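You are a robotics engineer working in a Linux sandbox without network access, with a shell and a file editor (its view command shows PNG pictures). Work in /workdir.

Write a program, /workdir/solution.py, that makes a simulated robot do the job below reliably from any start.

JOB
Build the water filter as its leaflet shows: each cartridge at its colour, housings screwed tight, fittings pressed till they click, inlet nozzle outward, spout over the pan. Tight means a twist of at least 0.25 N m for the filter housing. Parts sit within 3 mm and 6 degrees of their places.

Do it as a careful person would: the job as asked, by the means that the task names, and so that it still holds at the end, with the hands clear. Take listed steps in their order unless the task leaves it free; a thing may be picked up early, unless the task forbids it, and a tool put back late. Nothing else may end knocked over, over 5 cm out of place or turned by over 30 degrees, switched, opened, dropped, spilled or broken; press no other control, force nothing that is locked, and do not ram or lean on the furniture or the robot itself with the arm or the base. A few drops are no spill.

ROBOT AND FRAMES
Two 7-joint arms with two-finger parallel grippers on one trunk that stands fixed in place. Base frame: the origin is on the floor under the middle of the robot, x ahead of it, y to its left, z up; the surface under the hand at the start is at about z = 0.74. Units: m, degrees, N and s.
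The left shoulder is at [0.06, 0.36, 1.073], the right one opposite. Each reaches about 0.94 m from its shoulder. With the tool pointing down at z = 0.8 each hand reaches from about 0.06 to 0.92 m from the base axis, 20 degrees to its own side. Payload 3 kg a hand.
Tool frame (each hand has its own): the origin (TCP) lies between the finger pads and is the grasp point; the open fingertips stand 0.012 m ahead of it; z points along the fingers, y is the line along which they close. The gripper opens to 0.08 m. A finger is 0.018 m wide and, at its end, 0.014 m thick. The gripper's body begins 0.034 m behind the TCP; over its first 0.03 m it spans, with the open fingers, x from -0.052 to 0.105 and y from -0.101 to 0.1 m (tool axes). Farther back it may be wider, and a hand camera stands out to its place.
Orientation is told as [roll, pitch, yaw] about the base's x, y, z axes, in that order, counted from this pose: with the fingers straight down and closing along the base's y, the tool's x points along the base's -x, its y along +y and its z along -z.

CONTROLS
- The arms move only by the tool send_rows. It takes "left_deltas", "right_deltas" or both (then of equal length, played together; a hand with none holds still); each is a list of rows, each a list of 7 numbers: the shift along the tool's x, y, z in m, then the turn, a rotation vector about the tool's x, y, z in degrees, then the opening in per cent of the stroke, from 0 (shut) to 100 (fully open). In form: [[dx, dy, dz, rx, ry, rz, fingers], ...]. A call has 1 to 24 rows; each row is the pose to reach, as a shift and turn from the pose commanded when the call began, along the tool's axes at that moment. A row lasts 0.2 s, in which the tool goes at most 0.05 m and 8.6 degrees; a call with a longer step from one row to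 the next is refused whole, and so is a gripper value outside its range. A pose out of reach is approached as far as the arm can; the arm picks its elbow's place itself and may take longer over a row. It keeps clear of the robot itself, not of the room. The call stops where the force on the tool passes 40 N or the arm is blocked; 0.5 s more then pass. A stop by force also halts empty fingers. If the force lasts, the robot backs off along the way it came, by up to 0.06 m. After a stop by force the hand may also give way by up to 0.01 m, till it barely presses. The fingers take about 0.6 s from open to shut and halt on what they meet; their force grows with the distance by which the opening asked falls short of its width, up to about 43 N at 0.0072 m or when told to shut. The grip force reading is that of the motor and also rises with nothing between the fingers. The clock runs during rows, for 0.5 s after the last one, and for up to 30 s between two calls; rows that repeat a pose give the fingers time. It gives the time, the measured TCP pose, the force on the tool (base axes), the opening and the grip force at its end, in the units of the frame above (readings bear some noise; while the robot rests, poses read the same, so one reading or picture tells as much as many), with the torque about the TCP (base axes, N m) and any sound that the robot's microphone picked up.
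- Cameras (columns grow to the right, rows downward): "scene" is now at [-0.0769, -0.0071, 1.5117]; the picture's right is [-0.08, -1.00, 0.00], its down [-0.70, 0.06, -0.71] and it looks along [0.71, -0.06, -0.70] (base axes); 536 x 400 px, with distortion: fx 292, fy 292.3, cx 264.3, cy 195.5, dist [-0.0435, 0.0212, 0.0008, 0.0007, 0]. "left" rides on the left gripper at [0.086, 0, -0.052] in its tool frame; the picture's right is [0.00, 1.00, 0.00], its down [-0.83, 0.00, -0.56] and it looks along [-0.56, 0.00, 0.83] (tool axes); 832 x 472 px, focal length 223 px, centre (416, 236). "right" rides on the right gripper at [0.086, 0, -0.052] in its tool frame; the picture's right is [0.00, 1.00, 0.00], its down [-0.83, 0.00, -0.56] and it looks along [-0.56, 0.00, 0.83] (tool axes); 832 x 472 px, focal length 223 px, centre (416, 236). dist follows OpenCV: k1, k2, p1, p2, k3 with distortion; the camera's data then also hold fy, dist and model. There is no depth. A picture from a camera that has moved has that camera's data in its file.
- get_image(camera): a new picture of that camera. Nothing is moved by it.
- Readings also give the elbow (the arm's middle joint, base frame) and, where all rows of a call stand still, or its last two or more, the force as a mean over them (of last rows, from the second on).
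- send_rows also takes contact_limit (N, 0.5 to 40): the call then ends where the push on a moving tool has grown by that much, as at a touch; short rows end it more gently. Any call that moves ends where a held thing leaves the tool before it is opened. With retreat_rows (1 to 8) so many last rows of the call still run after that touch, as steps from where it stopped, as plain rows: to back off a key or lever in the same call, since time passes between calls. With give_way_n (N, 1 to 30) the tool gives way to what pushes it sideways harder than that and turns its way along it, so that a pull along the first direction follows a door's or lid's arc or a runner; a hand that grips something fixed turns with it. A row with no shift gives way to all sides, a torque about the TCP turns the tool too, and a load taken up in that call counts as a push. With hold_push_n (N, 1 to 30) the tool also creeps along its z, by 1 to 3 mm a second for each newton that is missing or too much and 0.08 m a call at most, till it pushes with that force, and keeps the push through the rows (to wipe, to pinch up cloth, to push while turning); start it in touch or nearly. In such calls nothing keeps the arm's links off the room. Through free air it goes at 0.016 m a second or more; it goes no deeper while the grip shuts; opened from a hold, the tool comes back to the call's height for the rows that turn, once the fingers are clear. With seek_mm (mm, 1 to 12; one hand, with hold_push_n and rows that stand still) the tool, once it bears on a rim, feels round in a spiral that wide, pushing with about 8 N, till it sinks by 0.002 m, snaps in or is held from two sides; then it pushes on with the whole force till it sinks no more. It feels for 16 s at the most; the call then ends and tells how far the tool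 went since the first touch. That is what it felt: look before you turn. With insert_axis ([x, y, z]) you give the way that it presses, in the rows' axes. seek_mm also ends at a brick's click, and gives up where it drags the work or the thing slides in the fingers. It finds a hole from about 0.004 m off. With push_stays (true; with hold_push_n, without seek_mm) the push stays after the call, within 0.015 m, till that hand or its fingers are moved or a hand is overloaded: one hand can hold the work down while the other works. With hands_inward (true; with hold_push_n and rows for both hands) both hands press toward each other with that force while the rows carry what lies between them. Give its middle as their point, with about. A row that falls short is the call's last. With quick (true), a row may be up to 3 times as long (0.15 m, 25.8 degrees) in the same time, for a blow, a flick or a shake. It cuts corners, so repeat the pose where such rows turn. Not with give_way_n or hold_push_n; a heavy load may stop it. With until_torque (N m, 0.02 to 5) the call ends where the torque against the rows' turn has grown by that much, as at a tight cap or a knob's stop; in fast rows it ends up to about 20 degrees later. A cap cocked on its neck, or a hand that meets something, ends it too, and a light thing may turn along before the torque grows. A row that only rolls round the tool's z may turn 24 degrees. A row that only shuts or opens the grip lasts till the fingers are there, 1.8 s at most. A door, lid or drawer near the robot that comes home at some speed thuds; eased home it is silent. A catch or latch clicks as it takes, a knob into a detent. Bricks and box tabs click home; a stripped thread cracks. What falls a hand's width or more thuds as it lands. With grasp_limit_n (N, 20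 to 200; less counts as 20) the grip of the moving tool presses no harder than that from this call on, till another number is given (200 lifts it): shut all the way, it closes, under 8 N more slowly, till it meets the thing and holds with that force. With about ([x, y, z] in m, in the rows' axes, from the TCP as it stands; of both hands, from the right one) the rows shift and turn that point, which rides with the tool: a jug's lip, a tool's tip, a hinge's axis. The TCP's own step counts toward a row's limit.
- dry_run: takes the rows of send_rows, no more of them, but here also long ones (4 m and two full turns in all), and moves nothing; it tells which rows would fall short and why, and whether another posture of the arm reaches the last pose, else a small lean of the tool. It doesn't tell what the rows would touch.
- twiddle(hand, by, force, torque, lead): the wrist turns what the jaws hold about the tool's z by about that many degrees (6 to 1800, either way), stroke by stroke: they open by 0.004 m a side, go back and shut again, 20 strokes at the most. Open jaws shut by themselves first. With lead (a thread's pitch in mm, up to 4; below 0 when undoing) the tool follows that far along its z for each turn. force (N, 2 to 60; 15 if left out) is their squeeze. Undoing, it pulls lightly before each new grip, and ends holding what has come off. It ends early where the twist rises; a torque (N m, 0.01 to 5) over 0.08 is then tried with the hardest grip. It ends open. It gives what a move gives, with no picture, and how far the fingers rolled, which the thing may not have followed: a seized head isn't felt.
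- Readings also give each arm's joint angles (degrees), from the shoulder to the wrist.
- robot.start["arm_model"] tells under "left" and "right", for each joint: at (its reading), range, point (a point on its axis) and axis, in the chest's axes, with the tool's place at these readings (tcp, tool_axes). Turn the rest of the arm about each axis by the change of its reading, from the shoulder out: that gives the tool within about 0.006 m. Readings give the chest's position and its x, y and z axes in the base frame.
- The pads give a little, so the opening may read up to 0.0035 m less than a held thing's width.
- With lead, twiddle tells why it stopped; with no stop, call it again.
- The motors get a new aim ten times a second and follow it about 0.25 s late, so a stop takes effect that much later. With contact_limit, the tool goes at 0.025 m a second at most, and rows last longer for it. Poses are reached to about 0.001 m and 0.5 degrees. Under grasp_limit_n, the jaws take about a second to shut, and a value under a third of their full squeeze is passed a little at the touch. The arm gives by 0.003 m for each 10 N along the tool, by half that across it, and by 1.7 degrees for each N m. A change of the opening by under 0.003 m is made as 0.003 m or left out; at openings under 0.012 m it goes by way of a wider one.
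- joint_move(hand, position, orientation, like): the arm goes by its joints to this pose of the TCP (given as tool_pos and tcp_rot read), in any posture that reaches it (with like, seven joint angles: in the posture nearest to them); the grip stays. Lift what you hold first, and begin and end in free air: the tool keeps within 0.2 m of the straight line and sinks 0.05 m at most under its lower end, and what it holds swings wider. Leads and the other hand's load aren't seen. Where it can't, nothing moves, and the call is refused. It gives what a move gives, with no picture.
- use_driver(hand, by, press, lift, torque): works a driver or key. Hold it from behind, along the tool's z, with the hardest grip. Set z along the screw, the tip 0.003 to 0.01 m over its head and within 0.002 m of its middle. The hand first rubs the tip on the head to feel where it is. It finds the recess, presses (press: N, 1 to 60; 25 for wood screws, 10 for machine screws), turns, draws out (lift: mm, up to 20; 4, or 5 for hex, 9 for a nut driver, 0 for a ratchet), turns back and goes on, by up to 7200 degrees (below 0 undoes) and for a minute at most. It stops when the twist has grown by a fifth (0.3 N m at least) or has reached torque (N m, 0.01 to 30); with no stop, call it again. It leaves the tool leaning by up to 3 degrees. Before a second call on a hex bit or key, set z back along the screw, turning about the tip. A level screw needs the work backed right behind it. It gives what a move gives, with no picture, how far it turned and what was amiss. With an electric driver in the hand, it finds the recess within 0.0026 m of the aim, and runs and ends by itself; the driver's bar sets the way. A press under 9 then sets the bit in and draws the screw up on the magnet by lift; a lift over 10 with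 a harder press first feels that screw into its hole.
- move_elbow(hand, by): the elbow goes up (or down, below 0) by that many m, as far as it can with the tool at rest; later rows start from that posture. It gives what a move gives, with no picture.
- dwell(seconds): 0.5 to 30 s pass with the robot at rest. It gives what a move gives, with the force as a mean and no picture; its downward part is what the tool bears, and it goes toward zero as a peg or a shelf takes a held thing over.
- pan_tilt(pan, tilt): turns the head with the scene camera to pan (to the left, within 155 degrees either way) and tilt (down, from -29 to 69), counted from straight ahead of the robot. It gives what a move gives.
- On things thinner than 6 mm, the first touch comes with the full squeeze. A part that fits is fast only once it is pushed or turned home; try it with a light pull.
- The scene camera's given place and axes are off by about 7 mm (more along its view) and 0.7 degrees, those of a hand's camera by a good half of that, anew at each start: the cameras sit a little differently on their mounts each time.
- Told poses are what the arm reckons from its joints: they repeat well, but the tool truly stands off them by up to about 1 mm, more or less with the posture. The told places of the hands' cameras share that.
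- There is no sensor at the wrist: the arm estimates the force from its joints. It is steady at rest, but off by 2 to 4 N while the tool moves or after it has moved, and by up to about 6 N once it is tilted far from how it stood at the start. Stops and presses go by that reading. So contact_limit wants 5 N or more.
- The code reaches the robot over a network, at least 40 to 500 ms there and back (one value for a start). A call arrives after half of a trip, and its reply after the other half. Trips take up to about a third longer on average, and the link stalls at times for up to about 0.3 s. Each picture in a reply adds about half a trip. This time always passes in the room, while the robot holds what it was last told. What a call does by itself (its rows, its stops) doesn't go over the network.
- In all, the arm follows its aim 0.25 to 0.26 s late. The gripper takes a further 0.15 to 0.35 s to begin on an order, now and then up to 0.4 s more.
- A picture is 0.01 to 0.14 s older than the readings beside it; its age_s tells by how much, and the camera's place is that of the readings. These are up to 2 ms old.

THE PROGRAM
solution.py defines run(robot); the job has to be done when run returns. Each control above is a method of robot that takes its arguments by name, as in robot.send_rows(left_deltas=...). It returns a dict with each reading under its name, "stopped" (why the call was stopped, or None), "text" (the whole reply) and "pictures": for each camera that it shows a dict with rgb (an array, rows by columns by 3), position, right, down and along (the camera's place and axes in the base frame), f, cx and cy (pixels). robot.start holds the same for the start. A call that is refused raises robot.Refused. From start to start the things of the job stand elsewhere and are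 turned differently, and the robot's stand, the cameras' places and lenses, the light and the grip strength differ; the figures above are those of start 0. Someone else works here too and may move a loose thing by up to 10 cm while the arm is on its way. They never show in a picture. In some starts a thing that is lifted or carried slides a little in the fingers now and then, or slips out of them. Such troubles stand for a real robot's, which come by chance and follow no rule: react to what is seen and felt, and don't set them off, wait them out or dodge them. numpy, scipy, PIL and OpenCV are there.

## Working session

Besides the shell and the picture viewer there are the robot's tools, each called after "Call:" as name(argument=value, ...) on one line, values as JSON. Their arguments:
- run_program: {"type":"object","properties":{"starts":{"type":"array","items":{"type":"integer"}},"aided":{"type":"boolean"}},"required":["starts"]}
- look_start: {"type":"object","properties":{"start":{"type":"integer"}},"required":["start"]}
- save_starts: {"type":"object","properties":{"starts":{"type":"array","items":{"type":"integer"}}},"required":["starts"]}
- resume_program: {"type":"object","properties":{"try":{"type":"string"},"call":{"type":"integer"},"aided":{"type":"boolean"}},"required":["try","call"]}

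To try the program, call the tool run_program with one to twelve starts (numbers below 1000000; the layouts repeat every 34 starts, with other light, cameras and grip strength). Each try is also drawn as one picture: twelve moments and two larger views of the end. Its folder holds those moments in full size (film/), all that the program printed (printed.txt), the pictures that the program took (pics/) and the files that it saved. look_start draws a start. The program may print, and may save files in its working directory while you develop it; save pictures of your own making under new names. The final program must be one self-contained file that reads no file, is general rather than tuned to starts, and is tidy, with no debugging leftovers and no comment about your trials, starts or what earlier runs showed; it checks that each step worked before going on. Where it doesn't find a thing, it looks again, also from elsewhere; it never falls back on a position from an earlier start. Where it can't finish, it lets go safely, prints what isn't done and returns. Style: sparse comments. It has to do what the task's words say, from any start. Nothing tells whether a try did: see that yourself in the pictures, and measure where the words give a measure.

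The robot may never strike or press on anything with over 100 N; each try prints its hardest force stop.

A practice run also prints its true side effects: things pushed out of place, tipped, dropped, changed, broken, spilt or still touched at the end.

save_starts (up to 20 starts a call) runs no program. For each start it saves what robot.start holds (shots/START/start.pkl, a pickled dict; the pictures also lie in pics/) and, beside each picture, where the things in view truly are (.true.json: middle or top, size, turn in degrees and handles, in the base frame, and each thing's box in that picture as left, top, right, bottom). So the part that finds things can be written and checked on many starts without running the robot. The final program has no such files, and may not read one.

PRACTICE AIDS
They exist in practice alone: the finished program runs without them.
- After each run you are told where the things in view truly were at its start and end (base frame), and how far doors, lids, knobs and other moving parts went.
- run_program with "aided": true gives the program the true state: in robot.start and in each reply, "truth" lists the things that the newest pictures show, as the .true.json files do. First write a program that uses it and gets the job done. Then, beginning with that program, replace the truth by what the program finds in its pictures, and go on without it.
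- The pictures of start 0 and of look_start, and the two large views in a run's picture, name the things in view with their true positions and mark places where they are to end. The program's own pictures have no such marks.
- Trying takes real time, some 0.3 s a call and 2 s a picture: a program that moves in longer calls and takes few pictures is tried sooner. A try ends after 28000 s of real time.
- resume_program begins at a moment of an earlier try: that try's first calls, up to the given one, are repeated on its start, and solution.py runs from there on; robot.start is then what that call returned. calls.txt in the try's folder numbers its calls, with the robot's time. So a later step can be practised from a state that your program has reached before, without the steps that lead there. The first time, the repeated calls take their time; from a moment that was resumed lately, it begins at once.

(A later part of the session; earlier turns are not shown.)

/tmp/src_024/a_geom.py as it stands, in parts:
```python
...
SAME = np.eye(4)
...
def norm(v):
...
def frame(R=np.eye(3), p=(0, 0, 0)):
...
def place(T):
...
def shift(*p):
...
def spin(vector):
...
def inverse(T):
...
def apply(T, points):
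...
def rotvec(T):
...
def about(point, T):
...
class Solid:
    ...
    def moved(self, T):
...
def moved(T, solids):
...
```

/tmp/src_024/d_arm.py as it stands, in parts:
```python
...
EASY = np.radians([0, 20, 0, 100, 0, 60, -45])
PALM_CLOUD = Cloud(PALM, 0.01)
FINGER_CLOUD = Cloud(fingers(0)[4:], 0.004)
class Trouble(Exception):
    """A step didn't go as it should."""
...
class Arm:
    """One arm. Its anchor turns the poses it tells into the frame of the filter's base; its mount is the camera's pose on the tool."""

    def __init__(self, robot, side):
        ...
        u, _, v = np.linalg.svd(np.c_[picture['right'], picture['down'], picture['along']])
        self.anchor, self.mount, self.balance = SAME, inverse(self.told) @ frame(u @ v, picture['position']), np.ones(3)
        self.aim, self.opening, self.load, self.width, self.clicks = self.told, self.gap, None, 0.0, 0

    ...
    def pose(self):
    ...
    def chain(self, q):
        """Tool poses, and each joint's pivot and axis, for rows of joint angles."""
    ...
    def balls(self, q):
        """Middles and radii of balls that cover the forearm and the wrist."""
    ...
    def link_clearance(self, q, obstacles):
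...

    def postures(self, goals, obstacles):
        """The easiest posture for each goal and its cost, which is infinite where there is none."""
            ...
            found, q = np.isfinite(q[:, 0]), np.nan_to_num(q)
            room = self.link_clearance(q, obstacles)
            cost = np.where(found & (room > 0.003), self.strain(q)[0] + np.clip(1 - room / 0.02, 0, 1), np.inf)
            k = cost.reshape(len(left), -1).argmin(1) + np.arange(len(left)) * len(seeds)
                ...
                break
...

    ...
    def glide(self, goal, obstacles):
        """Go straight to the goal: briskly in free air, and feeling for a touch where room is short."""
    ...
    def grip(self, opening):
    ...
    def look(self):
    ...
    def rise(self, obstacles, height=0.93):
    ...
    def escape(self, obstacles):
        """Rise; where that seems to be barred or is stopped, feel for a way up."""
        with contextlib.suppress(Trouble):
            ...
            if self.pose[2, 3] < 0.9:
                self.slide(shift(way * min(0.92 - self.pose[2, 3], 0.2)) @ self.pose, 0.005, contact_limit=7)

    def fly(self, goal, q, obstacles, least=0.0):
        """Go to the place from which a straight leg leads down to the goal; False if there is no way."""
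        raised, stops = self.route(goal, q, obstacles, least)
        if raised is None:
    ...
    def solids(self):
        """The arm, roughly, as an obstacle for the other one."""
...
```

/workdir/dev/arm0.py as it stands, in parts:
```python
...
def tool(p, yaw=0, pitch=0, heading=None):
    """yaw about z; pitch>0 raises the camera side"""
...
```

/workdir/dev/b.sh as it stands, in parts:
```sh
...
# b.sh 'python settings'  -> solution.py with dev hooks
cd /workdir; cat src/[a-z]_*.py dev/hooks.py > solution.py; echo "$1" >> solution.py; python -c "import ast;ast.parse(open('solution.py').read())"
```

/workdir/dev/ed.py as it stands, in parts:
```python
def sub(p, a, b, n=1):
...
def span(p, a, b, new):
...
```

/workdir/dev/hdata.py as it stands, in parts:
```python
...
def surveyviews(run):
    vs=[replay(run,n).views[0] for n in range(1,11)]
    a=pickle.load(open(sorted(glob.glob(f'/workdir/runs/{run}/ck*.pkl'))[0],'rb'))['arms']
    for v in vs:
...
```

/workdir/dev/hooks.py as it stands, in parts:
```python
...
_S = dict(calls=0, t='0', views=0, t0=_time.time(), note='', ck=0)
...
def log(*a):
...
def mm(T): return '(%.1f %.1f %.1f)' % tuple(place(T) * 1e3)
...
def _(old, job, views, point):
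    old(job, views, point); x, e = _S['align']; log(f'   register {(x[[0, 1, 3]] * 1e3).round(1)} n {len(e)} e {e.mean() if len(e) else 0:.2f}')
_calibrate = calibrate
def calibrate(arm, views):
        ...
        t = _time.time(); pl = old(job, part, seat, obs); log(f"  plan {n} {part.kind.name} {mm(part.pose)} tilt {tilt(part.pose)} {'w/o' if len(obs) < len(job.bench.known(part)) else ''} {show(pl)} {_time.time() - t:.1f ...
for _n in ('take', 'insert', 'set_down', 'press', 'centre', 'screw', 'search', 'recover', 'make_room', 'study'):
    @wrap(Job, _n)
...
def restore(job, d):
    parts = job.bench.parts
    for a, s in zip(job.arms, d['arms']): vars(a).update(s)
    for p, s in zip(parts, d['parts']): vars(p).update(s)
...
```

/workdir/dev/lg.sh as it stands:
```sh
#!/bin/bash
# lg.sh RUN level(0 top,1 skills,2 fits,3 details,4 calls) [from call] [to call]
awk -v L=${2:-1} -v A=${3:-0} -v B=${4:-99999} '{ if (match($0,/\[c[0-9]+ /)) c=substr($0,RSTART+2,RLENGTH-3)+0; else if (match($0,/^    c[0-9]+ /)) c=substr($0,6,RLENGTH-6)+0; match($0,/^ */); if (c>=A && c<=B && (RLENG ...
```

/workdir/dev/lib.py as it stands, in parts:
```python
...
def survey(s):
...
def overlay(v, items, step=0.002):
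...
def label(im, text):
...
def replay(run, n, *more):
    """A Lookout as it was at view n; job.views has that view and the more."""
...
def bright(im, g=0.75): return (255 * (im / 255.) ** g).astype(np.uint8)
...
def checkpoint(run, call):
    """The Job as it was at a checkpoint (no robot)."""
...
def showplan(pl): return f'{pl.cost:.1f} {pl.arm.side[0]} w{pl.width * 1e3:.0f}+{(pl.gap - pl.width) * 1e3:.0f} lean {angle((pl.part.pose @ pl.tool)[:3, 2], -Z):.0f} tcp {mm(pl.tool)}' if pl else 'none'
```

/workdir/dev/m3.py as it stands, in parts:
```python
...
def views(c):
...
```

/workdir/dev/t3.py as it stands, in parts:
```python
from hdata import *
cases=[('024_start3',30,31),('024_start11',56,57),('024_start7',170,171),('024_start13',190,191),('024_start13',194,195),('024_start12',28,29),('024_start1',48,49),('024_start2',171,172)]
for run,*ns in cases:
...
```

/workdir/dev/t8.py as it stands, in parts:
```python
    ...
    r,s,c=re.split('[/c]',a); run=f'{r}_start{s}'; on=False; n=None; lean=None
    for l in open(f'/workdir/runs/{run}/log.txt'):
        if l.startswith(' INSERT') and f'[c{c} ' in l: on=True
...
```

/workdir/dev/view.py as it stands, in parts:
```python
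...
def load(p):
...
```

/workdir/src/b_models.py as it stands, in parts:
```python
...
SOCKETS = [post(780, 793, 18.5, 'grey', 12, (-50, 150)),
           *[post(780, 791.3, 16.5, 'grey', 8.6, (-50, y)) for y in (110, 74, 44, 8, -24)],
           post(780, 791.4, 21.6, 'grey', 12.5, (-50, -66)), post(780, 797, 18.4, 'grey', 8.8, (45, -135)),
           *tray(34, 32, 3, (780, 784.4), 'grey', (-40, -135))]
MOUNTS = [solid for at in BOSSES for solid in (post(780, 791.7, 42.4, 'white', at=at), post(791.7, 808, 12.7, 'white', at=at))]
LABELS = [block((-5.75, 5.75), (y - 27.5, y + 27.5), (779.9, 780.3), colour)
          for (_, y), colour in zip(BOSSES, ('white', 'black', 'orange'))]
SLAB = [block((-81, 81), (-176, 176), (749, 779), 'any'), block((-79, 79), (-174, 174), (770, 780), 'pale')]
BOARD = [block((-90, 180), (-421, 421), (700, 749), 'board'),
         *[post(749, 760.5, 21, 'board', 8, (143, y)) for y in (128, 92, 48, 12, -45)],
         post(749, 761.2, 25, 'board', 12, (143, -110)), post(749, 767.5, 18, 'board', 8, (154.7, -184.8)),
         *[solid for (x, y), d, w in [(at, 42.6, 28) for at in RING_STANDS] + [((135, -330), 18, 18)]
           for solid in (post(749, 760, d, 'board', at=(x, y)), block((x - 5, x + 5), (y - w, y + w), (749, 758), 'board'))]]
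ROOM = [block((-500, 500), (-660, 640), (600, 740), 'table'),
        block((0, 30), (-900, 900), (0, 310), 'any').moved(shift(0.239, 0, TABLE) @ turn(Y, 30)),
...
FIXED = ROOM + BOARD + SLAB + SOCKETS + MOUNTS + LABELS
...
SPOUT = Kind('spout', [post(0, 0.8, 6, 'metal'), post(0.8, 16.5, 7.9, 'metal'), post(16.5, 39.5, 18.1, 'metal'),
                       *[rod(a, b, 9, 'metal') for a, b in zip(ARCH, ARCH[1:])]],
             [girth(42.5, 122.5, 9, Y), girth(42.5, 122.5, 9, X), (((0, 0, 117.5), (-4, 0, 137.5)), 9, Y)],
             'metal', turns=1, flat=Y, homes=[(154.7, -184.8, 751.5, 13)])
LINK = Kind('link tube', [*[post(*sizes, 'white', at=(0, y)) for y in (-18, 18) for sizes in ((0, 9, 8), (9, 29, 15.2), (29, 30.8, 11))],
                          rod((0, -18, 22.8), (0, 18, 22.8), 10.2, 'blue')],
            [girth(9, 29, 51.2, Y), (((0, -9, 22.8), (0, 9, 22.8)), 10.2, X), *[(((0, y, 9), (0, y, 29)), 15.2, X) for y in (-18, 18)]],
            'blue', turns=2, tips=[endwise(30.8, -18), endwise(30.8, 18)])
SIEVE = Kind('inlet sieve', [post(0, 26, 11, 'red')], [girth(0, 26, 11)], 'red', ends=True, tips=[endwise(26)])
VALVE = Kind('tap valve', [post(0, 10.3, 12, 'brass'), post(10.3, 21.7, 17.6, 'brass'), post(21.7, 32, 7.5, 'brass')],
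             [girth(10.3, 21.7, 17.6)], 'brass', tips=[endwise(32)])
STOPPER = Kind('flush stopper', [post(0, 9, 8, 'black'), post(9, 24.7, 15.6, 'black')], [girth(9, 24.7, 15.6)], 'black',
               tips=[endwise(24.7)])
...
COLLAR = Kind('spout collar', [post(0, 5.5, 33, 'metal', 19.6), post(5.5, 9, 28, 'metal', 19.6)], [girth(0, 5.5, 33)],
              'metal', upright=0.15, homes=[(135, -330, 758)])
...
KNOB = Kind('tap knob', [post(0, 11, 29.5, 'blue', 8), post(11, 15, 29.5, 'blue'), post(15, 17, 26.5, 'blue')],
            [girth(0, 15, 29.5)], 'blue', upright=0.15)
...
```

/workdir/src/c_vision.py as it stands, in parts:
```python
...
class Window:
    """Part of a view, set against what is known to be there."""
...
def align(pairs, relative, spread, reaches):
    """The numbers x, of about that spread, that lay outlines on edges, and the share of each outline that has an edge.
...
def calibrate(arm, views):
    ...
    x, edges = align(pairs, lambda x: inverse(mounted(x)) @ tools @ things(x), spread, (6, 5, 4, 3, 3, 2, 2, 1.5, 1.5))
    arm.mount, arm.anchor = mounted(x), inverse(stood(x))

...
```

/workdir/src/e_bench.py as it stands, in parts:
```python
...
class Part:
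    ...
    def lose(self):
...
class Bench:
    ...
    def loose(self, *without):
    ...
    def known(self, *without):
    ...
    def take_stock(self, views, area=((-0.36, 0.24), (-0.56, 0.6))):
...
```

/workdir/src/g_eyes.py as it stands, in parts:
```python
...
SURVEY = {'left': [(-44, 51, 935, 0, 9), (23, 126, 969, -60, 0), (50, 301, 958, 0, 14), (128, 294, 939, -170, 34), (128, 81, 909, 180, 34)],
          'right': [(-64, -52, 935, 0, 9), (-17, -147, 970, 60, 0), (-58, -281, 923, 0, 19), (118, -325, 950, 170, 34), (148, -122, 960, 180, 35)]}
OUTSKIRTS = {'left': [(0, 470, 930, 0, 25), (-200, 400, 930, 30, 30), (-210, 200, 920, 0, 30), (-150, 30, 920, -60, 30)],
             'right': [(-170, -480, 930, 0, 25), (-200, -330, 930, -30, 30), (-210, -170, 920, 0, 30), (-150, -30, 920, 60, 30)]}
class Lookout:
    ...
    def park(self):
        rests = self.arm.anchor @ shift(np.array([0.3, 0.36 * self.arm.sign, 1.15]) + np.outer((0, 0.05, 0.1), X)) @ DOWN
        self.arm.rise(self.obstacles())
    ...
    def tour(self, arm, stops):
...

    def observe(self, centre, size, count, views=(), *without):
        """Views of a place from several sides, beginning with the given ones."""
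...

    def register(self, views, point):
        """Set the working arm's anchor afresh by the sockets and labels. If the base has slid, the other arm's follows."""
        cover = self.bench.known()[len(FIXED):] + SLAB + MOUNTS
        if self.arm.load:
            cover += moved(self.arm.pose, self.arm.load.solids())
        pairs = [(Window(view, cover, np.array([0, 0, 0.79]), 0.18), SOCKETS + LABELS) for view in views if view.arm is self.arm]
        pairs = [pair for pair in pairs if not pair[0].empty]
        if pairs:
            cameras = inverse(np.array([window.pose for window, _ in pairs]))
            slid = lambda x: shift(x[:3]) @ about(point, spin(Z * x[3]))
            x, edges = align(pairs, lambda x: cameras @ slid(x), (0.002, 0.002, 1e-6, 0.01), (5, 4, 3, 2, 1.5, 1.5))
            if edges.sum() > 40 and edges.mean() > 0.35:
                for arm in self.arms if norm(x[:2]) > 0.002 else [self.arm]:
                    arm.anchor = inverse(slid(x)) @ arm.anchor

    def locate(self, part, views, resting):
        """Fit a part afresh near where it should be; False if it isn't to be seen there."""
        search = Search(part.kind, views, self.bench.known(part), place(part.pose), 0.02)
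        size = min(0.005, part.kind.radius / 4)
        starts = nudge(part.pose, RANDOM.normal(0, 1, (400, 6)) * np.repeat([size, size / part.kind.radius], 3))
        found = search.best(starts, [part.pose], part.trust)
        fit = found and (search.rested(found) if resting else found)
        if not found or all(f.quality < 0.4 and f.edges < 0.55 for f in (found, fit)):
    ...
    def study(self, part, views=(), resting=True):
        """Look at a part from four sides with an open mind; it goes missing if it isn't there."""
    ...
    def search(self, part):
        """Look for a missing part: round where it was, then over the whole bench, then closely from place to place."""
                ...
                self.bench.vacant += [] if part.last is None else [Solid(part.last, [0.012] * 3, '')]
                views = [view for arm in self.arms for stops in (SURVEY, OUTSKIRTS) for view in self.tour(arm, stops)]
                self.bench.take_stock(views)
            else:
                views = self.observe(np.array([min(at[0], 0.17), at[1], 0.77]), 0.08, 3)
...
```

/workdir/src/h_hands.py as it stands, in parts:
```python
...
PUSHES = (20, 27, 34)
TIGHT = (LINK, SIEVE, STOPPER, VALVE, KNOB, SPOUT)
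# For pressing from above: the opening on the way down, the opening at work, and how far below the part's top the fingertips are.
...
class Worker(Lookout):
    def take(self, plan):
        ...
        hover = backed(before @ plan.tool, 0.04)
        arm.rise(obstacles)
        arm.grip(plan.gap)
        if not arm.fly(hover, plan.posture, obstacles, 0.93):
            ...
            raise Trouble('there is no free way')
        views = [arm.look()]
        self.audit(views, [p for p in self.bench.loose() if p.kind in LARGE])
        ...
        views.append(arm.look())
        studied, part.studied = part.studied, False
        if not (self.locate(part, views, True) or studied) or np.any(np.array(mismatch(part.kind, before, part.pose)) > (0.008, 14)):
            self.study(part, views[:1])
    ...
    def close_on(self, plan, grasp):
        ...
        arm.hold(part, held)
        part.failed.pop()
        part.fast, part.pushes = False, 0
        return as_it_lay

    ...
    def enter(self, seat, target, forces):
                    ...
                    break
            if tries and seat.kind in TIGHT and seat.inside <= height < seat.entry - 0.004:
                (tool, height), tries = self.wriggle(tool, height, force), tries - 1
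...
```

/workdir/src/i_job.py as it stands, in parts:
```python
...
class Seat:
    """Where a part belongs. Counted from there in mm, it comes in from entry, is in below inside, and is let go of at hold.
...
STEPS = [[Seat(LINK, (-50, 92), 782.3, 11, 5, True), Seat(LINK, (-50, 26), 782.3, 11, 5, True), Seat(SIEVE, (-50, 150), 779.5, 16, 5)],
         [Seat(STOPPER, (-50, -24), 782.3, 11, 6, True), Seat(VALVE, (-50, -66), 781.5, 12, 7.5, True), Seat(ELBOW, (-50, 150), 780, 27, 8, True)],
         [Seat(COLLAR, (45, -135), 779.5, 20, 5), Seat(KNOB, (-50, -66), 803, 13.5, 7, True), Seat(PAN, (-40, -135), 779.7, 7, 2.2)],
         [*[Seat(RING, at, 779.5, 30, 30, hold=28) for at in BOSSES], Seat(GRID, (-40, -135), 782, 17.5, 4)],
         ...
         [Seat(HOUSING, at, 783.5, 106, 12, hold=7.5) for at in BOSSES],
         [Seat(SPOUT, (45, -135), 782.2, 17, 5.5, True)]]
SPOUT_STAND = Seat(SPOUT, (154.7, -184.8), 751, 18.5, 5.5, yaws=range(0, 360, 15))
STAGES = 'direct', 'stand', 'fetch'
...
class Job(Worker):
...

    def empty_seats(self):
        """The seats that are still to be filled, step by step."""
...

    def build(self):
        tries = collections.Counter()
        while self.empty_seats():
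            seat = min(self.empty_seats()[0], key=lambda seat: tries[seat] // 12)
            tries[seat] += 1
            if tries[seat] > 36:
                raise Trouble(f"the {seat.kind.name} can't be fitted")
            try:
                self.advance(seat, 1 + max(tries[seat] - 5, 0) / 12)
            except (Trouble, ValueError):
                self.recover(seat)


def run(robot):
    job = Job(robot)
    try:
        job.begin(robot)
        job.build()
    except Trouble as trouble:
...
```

View /workdir/dev/o.png

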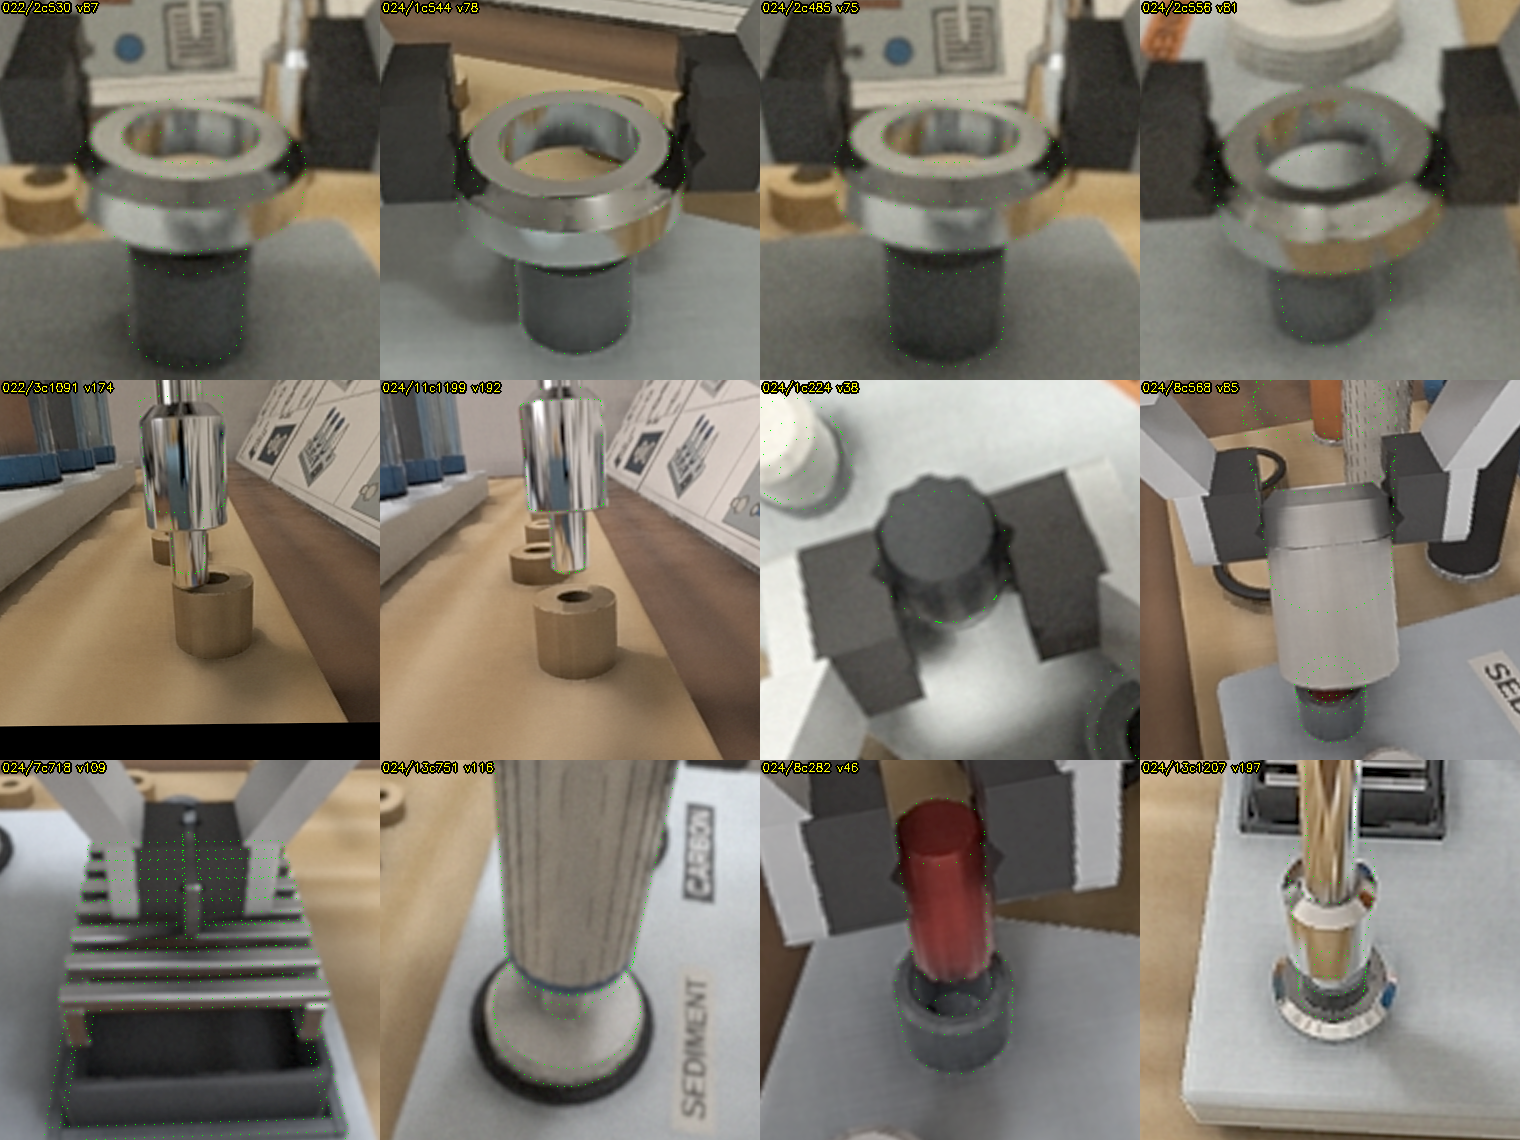

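```bash
cd /workdir; grep -H "register" runs/02[24]_start*/log.txt | sed 's/runs.//; s/.log.txt: *register//; s/[][]/ /g' | awk '{d=sqrt($2*$2+$3*$3); n++; if (d>1.6|| $8<0.5) print; } END{print n}' | column -c 200; W=150 dev/lg.sh 024_start2 3 555 564 | tail -5;  W=150 dev/lg.sh 022_start3 3 1088 1100 | tail -6
```

```text
 INSERT spout collar [c556 t969.0 r1229 u223]
  carried to (45.0 -135.0 784.0) tilt 0 lean 1 [c559 t974.4 r1233 u224]
  INHAND v81 (-0.4 0.0 8.1) d [ 0.4  0.1 -0.2] r [-0.  -0.1 -0. ] #0 q 0.57 e 0.47 f 0.74 s 1.1 lead 1.00
   register [0.1 1.2 5.7] n 429 e 0.57
   lower 5 N -> 18.1 clicks 1 xy [-0.1  0.4]
  INHAND v173 (-4.3 0.0 6.5) d [-0.1  0.1 -0.8] r [ 0.1 -0.2 -0.1] #1 q 0.62 e 0.52 f 0.83 s 0.7 lead 1.00
 INSERT spout [c1091 t2123.0 r1544 u359]
  carried to (155.0 -185.0 832.9) tilt 0 lean 60 [c1096 t2134.2 r1550 u360]
  INHAND v174 (-4.4 0.1 5.7) d [0.  0.2 0.1] r [-0.1  0.3 -0. ] #0 q 0.50 e 0.45 f 0.19 s 0.7 lead 1.00
   register [-1.2  0.6 -2.5] n 150 e 0.51bash: column: command not found
```

```bash
cd /workdir; grep -H "register" runs/02[24]_start*/log.txt | sed 's/runs.//; s/.log.txt: *register//; s/[][]/ /g' | awk '{d=sqrt($2*$2+$3*$3); n++; if (d>1.8|| $8<0.45) printf "%s | ", $0; } END{print n}' | tr -s ' ' | sed 's/_start/\//g'; cat > dev/t9.py <<'E'
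from lib import *
ims=[]
for run,n in (('024_start2',81),('022_start3',174),('024_start11',192),('024_start2',87)):
    job=replay(run,n); v=job.views[0]
    ims.append(label(bright(overlay(v,[(SOCKETS+LABELS+MOUNTS+BOARD[1:],SAME)],0.002)),f'{run} {n}'))
cv2.imwrite('/workdir/dev/o.png',np.vstack([np.hstack(ims[:2]),np.hstack(ims[2:])])[...,::-1])
E
dev/py dev/t9.py
```

```text
022/0 2. -1.1 -3.7 n 31 e 0.50 | 022/0 2. -0. -3.9 n 41 e 0.70 | 022/1 -1.3 1.6 2.5 n 1103 e 0.67 | 022/1 1.5 -1.1 -3.4 n 858 e 0.70 | 022/3 2.1 -0.1 -5.3 n 98 e 0.47 | 022/3 -3.9 -1.3 -18.9 n 197 e 0.49 | 022/3 1.6 1.2 23.4 n 649 e 0.77 | 024/1 -1.1 1.7 1.9 n 1099 e 0.65 | 024/1 -1.6 -0.9 -0.1 n 802 e 0.70 | 024/1 2. -0.3 -0.1 n 657 e 0.73 | 024/11 -2.1 -1.2 10.9 n 471 e 0.54 | 024/11 0. 0. 0. n 0 e 0.00 | 024/11 0. 0. 0. n 0 e 0.00 | 024/12 1.9 0.2 -6.4 n 74 e 0.54 | 024/13 1. 2.9 2.6 n 479 e 0.47 | 024/13 -1.3 -3.3 -3.9 n 1272 e 0.74 | 024/13 -1.6 -1.3 10.8 n 478 e 0.47 | 024/13 1.7 0.7 -10.6 n 1106 e 0.64 | 024/13 0. 0. 0. n 0 e 0.00 | 024/2 -2.3 -1.5 -16.5 n 1263 e 0.62 | 024/2 -1.9 1.2 12.4 n 499 e 0.73 | 024/2 1.3 -1. -4.6 n 125 e 0.44 | 024/6 -1.2 -0.1 7.8 n 902 e 0.43 | 024/6 -1.9 0.3 -16.1 n 1966 e 0.74 | 024/6 0. 0. 0. n 0 e 0.00 | 024/7 -1.9 -0.6 9.9 n 458 e 0.44 | 024/9 0.1 -0.2 -4.6 n 967 e 0.39 | 024/9 0. 0. 0. n 0 e 0.00 | 563
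```

View /workdir/dev/o.png

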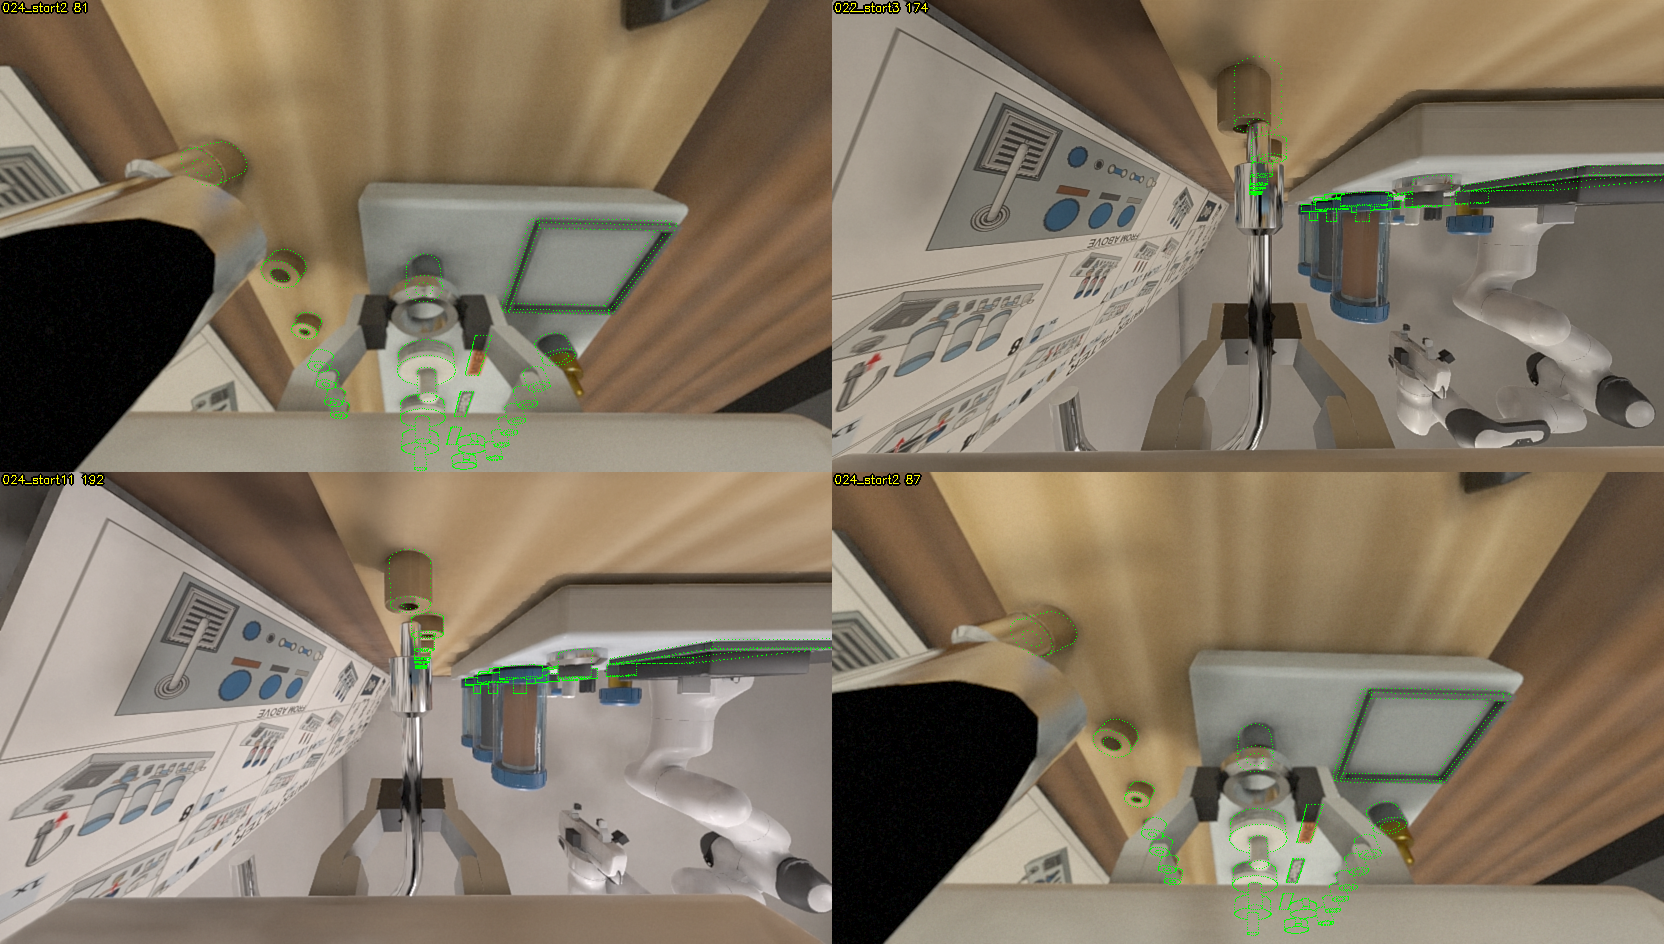

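```bash
cd /workdir; cat > /tmp/p5.py <<'E'
from ed import sub, span
span('g_eyes.py','    def register(self','    def locate(self','''    def register(self, views, point):
        """Correct the working arm's anchor for the place it is at by the marks in view; or both for good, if the base has slid."""
        arm, cover = self.arm, self.bench.known()[len(FIXED):] + SLAB + MOUNTS
        cover += moved(arm.pose, arm.load.solids()) if arm.load else []
        arm.anchor = arm.datum
        pairs = [(Window(view, cover, np.array([0.04, 0, 0.78]), 0.2), MARKS) for view in views if view.arm is arm]
        pairs = [pair for pair in pairs if not pair[0].empty]
        if pairs:
            cameras = inverse(np.array([window.pose for window, _ in pairs]))
            slid = lambda x: shift(x[:3]) @ about(point, spin(Z * x[3]))
            fit = lambda size, reaches: align(pairs, lambda x: cameras @ slid(x), (size, size, 1e-6, 2.5 * size), reaches)
            x, edges = fit(0.001, (3, 2.5, 2, 1.5))
            if edges.sum() < 0.6 * len(edges):
                far, more = fit(0.008, (10, 8, 6, 4, 3, 2, 1.5))
                if more.sum() > max(100, (max(edges.mean(), 0.45) + 0.12) * len(more)):
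                    for each in self.arms:
                        each.anchor = each.datum = inverse(slid(far)) @ each.datum
                    return
            if edges.sum() > max(30, 0.4 * len(edges)):
                arm.anchor = inverse(slid(x)) @ arm.datum

''')
sub('b_models.py',"ROOM = [block","MARKS = SOCKETS + LABELS + BOARD[1:8]\nROOM = [block")
sub('c_vision.py',"arm.mount, arm.anchor = mounted(x), inverse(stood(x))","arm.mount, arm.anchor, arm.datum = mounted(x), inverse(stood(x)), inverse(stood(x))")
sub('d_arm.py','''        self.anchor, self.mount, self.balance = SAME, inverse(self.told) @ frame(u @ v, picture['position']), np.ones(3)''','''        self.anchor = self.datum = SAME
        self.mount, self.balance = inverse(self.told) @ frame(u @ v, picture['position']), np.ones(3)''')
sub('d_arm.py','''    """One arm. Its anchor turns the poses it tells into the frame of the filter's base; its mount is the camera's pose on the tool."""''','''    """One arm. Its anchor turns the poses it tells into the frame of the filter's base, and its datum is that anchor as calibrated.

    Its mount is the camera's pose on the tool.
    """''')
E
dev/py /tmp/p5.py; cat > dev/t10.py <<'E'
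from lib import *
import lib,re
_al=lib.align; res=[]
def al(*a):
    r=_al(*a); res.append(r); return r
lib.align=al
allx=[]
for run in sys.argv[1:]:
    a0=pickle.load(open(sorted(glob.glob(f'/workdir/runs/{run}/ck*.pkl'))[0],'rb'))['arms']; n=None; out=[]
    for l in open(f'/workdir/runs/{run}/log.txt'):
        if l.startswith('  INHAND'): n=int(re.search(r'v(\d+)',l)[1]); continue
        if l.startswith('   register') and n:
            job=replay(run,n); a=job.arm; a.datum=a0[a.side=='right']['anchor']; pt=place(job.where(a.load)); res.clear()
            job.register(job.views,pt); d=(apply(a.datum@inverse(a.anchor),pt)-pt)[:2]*1e3
            if res:
                x,e=res[0]; allx.append([*x[[0,1,3]]*1e3,e.mean()]); 
                if norm(x[:2])>0.0015 or len(res)>1: out.append(f"v{n}{a.side[0]} {a.load.kind.name[:7]} {(x[[0,1,3]]*1e3).round(1)} n{len(e)} e{e.mean():.2f}"+(f" far {(res[1][0][[0,1,3]]*1e3).round(1)} e{res[1][1].mean():.2f}" if len(res)>1 else ''))
        n=None
    print(run,*out,sep='\n   ')
print(len(allx),np.mean(allx,0),np.std(allx,0))
E
time dev/py dev/t10.py 022_start3 024_start2 024_start11 024_start13 024_start6
```

```text
022_start3
   v23r link tu [0.1 0.4 0.8] n1294 e0.60 far [0.1 0.4 0.8] e0.60
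   v67r inlet e [0.4 0.  0.6] n706 e0.57 far [0.4 0.  0.6] e0.57
   v103r sealing [0.2 0.5 1.7] n1502 e0.59 far [0.2 0.5 1.8] e0.59
   v174r spout [-1.   0.4 -1.8] n304 e0.43 far [-1.2  0.1 -5.2] e0.46
024_start2
   v38r link tu [ 0.2 -0.2  0.1] n1248 e0.59 far [ 0.2 -0.2  0.2] e0.59
   v42r inlet s [-0.  -0.2  0.7] n620 e0.57 far [-0.1 -0.2  1.2] e0.57
   v75r spout c [0.9 0.2 0.7] n987 e0.59 far [0.9 0.2 0.8] e0.59
   v81r spout c [-1.6  0.2 -3.2] n641 e0.58 far [-1.6 -0.  -5.6] e0.60
   v87r spout c [-0.7  0.5 -0.9] n646 e0.44 far [-1.6  0.1 -6.7] e0.58
   v93r tap kno [-0.7 -0.2 -2.5] n1189 e0.54 far [-0.6 -0.1 -3.1] e0.54
   v97r drip pa [-0.3  0.2  0.5] n482 e0.47 far [ 1.5 -1.8 14.4] e0.41
   v115r sealing [-0.6 -0.1 -1.3] n1026 e0.55 far [-0.6 -0.1 -1.6] e0.56
   v174r spout [ 0.3  1.1 -1. ] n680 e0.44 far [ 0.2  1.1 -1.3] e0.43
024_start11
   v97r spout c [-0.6  0.  -1.3] n934 e0.58 far [-0.6 -0.  -1.8] e0.58
   v107r drip pa [-0.1 -0.1 -0.9] n510 e0.60 far [-0.2 -0.1 -1.3] e0.60
   v169l filter  [-0.2  0.2 -0.1] n60 e0.40 far [-0.5  0.7 -0.2] e0.41
   v170l filter  [-0.5 -0.3 -0.8] n157 e0.56 far [-3.6 -2.4 21.1] e0.60
   v192r spout [-0.5  0.9 -0.9] n341 e0.50 far [-1.1  2.1 -8.7] e0.49
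   v218r spout [-0.3  0.2 -1.2] n664 e0.49 far [-0.3  0.2 -1.7] e0.49
024_start13
   v38r flush s [0.5 0.9 1.2] n358 e0.53 far [1.5 2.7 7.6] e0.54
   v89l sealing [ 0.2 -0.4 -0.1] n677 e0.59 far [ 0.2 -0.5 -0.3] e0.58
   v116l sedimen [ 0.4 -0.2  0.5] n535 e0.60 far [ 0.4 -0.2  0.9] e0.60
   v155l filter  [ 0.2 -0.3 -0.1] n95 e0.58 far [ 1.  -0.3 -3.9] e0.60
   v197r spout [-0.3  0.8 -1. ] n686 e0.53 far [-0.4  0.9 -1.5] e0.53
024_start6
   v68r spout c [ 0.2  0.4 -3.6] n542 e0.58 far [ -2.8  -0.2 -11.4] e0.76
   v74r tap kno [ 0.6  0.7 -2.5] n980 e0.52 far [-2.   0.9 -9.4] e0.63
   v78r drip pa [ 0.9  1.  -0.7] n477 e0.51 far [-0.3 -1.5  9.2] e0.36
   v90l sealing [-0.6 -0.1 -4.6] n1107 e0.45 far [-0.7 -0.1 -6.9] e0.45
   v102r drip gr [ -2.   -0.3 -10.1] n783 e0.64
   v116l carbon  [-0.2 -0.2 -1.8] n712 e0.54 far [-0.3 -0.2 -2.5] e0.54
   v122l mineral [-0.1  0.4 -1.4] n930 e0.55 far [-0.2  0.4 -2. ] e0.56
   v130l filter  [-0.6 -0.  -0.7] n180 e0.45 far [-1.5 -1.3  5. ] e0.41
   v131l filter  [ 0.1 -0.5 -0.8] n492 e0.48 far [ 0.3 -0.6 -1.5] e0.48
   v139l filter  [-0.1 -0.1 -0.3] n49 e0.52 far [-7.8 12.8 -1.9] e0.34
   v140l filter  [ 0.2 -0.2  0.3] n153 e0.53 far [-2.  -1.9 15.9] e0.59
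116 [-0.07  -0.004 -0.792  0.64 ] [0.488 0.348 2.017 0.09 ]
real	0m22.753s
user	0m19.972s
sys	0m0.904s
```

```bash
cd /workdir; grep -n "register\|TAKE\|INSERT\|PRESS" runs/024_start6/log.txt | sed -n '/collar/,$p' | head -0; grep -n "register\|TAKE\|INSERT\|PRESS\|SET_D" runs/024_start6/log.txt | grep -B8 -m1 "INSERT spout collar" | cut -c1-110; awk '/^    c/ {match($0,/F=\[[^]]*\]/); s=substr($0,RSTART+3,RLENGTH-4); split(s,f,","); if (f[1]*f[1]+f[2]*f[2]>50) print FILENAME, $0}' runs/024_start{6,2}/log.txt | cut -c10-150 | head -20
```

```text
474: PRESS tap valve [c363 t639.8 r849 u141]
479:   register [ 0.1 -0.2  0. ] n 1150 e 0.79
493:   register [ 0.5  0.2 -0.4] n 1784 e 0.75
497: TAKE direct tap valve 1.3 r w18+16 lean 1 tcp (0.0 0.0 8.0) [c380 t670.2 r909 u157]
524: TAKE direct inlet elbow 0.6 r w27+16 lean 15 tcp (-0.5 -1.9 1.5) [c400 t712.6 r939 u161]
543: INSERT inlet elbow [c418 t740.4 r957 u164]
551:   register [-0.6  0.3  0.5] n 530 e 0.67
563: TAKE direct spout collar 7.5 r w33+16 lean 45 tcp (-0.7 -1.9 11.7) [c429 t762.8 r1062 u188]
582: INSERT spout collar [c447 t809.3 r1079 u189]
start6/log.txt     c341 602.3 r send_ {'contact_limit': 7} p=(-61.7 -62.3 800.5) F=[-7.0, 3.0, -1.0] gap=21.7 ! ['stopped in row 2 (right han
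start2/log.txt     c511 904.5 r send_  p=(49.4 -136.9 812.2) F=[8.0, -0.0, -2.0] gap=32.0 
```

```bash
cd /workdir; cat > /tmp/p6.py <<'E'
from ed import sub, span
f='d_arm.py'
sub(f,'''            room = self.link_clearance(q, obstacles)
''','''            room = np.minimum(self.link_clearance(q, obstacles), self.elbow_room(q))
''')
sub(f,'''    def postures(self, goals, obstacles):''','''    def elbow_room(self, q):
        """How far the hand and the forearm keep from the upright column in which the other arm is parked."""
        middles, radii = self.balls(q)
        middles = np.concatenate([middles, place(self.chain(q)[0] @ shift(0, 0, -0.08))[:, None]], 1)
        return (norm((middles - apply(self.anchor, REST * (1, -self.sign, 1)))[..., :2]) - np.r_[radii, 0.11]).min(1) - 0.16

    def postures(self, goals, obstacles):''')
sub(f,"PALM_CLOUD = ","REST = np.array([0.3, 0.36, 1.15])\nPALM_CLOUD = ")
sub(f,'''        """Rise; where that seems to be barred or is stopped, feel for a way up."""''','''        """Rise; where that seems to be barred or is stopped, feel for a way up. Then draw away from the other arm."""''')
sub(f,'''0.005, contact_limit=7)

    def fly''','''0.005, contact_limit=7)
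        if self.elbow_room(self.q[None])[0] < 0.02:
            self.glide(shift(0, 0.12 * self.sign, 0) @ self.pose, obstacles)

    def fly''')
f='g_eyes.py'
sub(f,"shift(np.array([0.3, 0.36 * self.arm.sign, 1.15]) + np.outer","shift(REST * (1, self.arm.sign, 1) + np.outer")
sub(f,'''                views = [view for arm in self.arms for stops in (SURVEY, OUTSKIRTS) for view in self.tour(arm, stops)]
                self.bench.take_stock(views)
''','''                self.survey()
''')
sub(f,'''    def observe(self, centre''','''    def survey(self):
        self.bench.take_stock([view for arm in self.arms for stops in (SURVEY, OUTSKIRTS) for view in self.tour(arm, stops)])

    def observe(self, centre''')
f='h_hands.py'
span(f,'''        arm.rise(obstacles)
        arm.grip(plan.gap)''','''        views = [arm.look()]''','''        part.failed.append(hover)
        arm.rise(obstacles)
        arm.grip(plan.gap)
        if not arm.fly(hover, plan.posture, obstacles, 0.93):
            raise Trouble('there is no free way')
''')
sub(f,'''        studied, part.studied = part.studied, False
''','''        part.failed.pop()
        studied, part.studied = part.studied, False
''')
sub(f,'''            if tries and seat.kind in TIGHT''','''            if height > seat.entry + 0.002:
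                raise Trouble(f'the {seat.kind.name} has met something above its seat')
            if tries and seat.kind in TIGHT''')
sub(f,"TIGHT = (LINK, SIEVE, STOPPER, VALVE, KNOB, SPOUT)","TIGHT = (LINK, SIEVE, STOPPER, VALVE, KNOB)")
f='i_job.py'
sub(f,"Seat(COLLAR, (45, -135), 779.5, 20, 5)","Seat(COLLAR, (45, -135), 779.5, 20, 12)")
sub(f,"782.2, 17, 5.5, True","782.2, 17, 4, True")
sub(f,'''    def empty_seats(self):''','''    def reconsider(self, seat, thorough):
        """After repeated trouble, look afresh at the loose parts round the seat, or at all of them."""
        self.park()
        for part in self.bench.loose():
            if thorough:
                part.lose()
            elif norm(place(part.pose) - place(seat.pose)) < part.kind.radius + 0.07:
                self.study(part)
        if thorough:
            self.survey()

    def empty_seats(self):''')
span(f,'''    def build(self):''','''def run(robot)''','''    def build(self):
        tries, troubles = collections.Counter(), collections.Counter()
        while self.empty_seats():
            seat = min(self.empty_seats()[0], key=lambda seat: tries[seat] // 12)
            tries[seat] += 1
            if tries[seat] > 36:
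                raise Trouble(f"the {seat.kind.name} can't be fitted")
            try:
                if troubles[seat] >= 4:
                    troubles[seat] = 0
                    self.reconsider(seat, tries[seat] > 10)
                self.advance(seat, 1 + max(tries[seat] - 5, 0) / 12)
            except (Trouble, ValueError):
                troubles[seat] += 1
                self.recover(seat)


''')
f='dev/hooks.py'
sub(f,"'make_room', 'study'","'make_room', 'study', 'reconsider'")
span(f,"    old(job, views, point); x, e","_calibrate = ","""    d = job.arm.datum; old(job, views, point); x, e = _S['align']; a = job.arm
    log(f"   register {((apply(d @ inverse(a.anchor), point) - point)[:2] * 1e3).round(1)} {rotvec(d @ inverse(a.anchor))[2] * 1e3:.1f} n {len(e)} e {e.mean() if len(e) else 0:.2f}{' SLID' if a.datum is not d else ''}")
""")
sub(f,"    for a, s in zip(job.arms, d['arms']): vars(a).update(s)","    for a, s in zip(job.arms, d['arms']): vars(a).update({'datum': s['anchor'], **s})")
sub('dev/lib.py',"    for a, s in zip(job.arms, d['arms']): vars(a).update(s)","    for a, s in zip(job.arms, d['arms']): vars(a).update({'datum': s['anchor'], **s})")
E
dev/py /tmp/p6.py; ls runs/024_start12/ck* | tail -3; ls runs/024_start3/ck* | tail -1; cat > dev/t4.py <<'E'
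from lib import *
for a in sys.argv[1:]:
    run,ck,name=a.split(':'); job=checkpoint(run,int(ck)); p=[q for q in job.bench.loose() if q.kind.name.endswith(name)][0]; seat=[s for st in STEPS for s in st if s.kind is p.kind][0]
    print(run,mm(p.pose),p.pose[2,:3],len(p.failed)); p.failed=[]
    for st in STAGES:
        t=time.time(); pl=getattr(job,st)(p,seat,job.bench.known(p)); print('  ',st,showplan(pl),'%.1fs'%(time.time()-t))
E
dev/py dev/t4.py 024_start8:1261:spout 024_start12:1090:spout; W=130 dev/lg.sh 024_start12 2 1193 | tail -12
```

```text
runs/024_start12/ck1275.pkl
runs/024_start12/ck1288.pkl
runs/024_start12/ck1300.pkl
runs/024_start3/ck1053.pkl
024_start8 [-230.2  299.5  749.5] [ 0. -1. -0.] 0
   direct none 2.1s
   stand none 6.1s
   fetch 1.6 l w9+16 lean 7 tcp [ 0.  -6.  -0.7] 3.0s
024_start12 [-216.7  122.8  749.5] [ 0. -1. -0.] 0
   direct 12.6 r w9+16 lean 7 tcp [ 0.  -6.  -0.7] 2.6s
   stand 4.9 l w9+16 lean 30 tcp [ 0.  -8.  18.2] 4.0s
   fetch 1.6 l w9+16 lean 0 tcp [ 0.  -6.  -0.7] 3.4s
 SEARCH spout [c1300 t2745.9 r2971 u626]
  FOUND spout (-4.0 -123.6 801.7) tilt 77 az 136 least 0.47 last q 0.48 e 0.41 f 0.28 s 3.1 lead 0.04
  plan direct spout (-4.0 -123.6 801.7) tilt 77  none 1.6s
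  plan direct spout (-4.0 -123.6 801.7) tilt 77  5.9 r w10+6 lean 7 1.5s
  plan stand spout (-4.0 -123.6 801.7) tilt 77  5.9 r w10+6 lean 7 1.5s
 TAKE stand spout 9.9 r w10+6 lean 7 tcp (0.0 6.0 -25.3) [c1309 t2757.4 r2999 u647]
  LOCATE v[217, 218] spout (-4.0 -123.6 801.7) -> (-8.2 -117.3 801.5) tilt 78 turn 142.2 q 0.56 e 0.46 f 0.54 s 2.6 lead 0.51
  LOCATE v[217, 218, 219, 220] spout (-8.2 -117.3 801.5) -> (-8.0 -119.6 805.4) tilt 80 turn 4.8 q 0.61 e 0.51 f 0.63 s 5.3 lead 0
 TROUBLE the spout lies otherwise than it seemed
 RECOVER  [c1330 t2809.1 r3020 u654]
CUT SHORT
END [c1331 t2814.1 r3021 u654]
```

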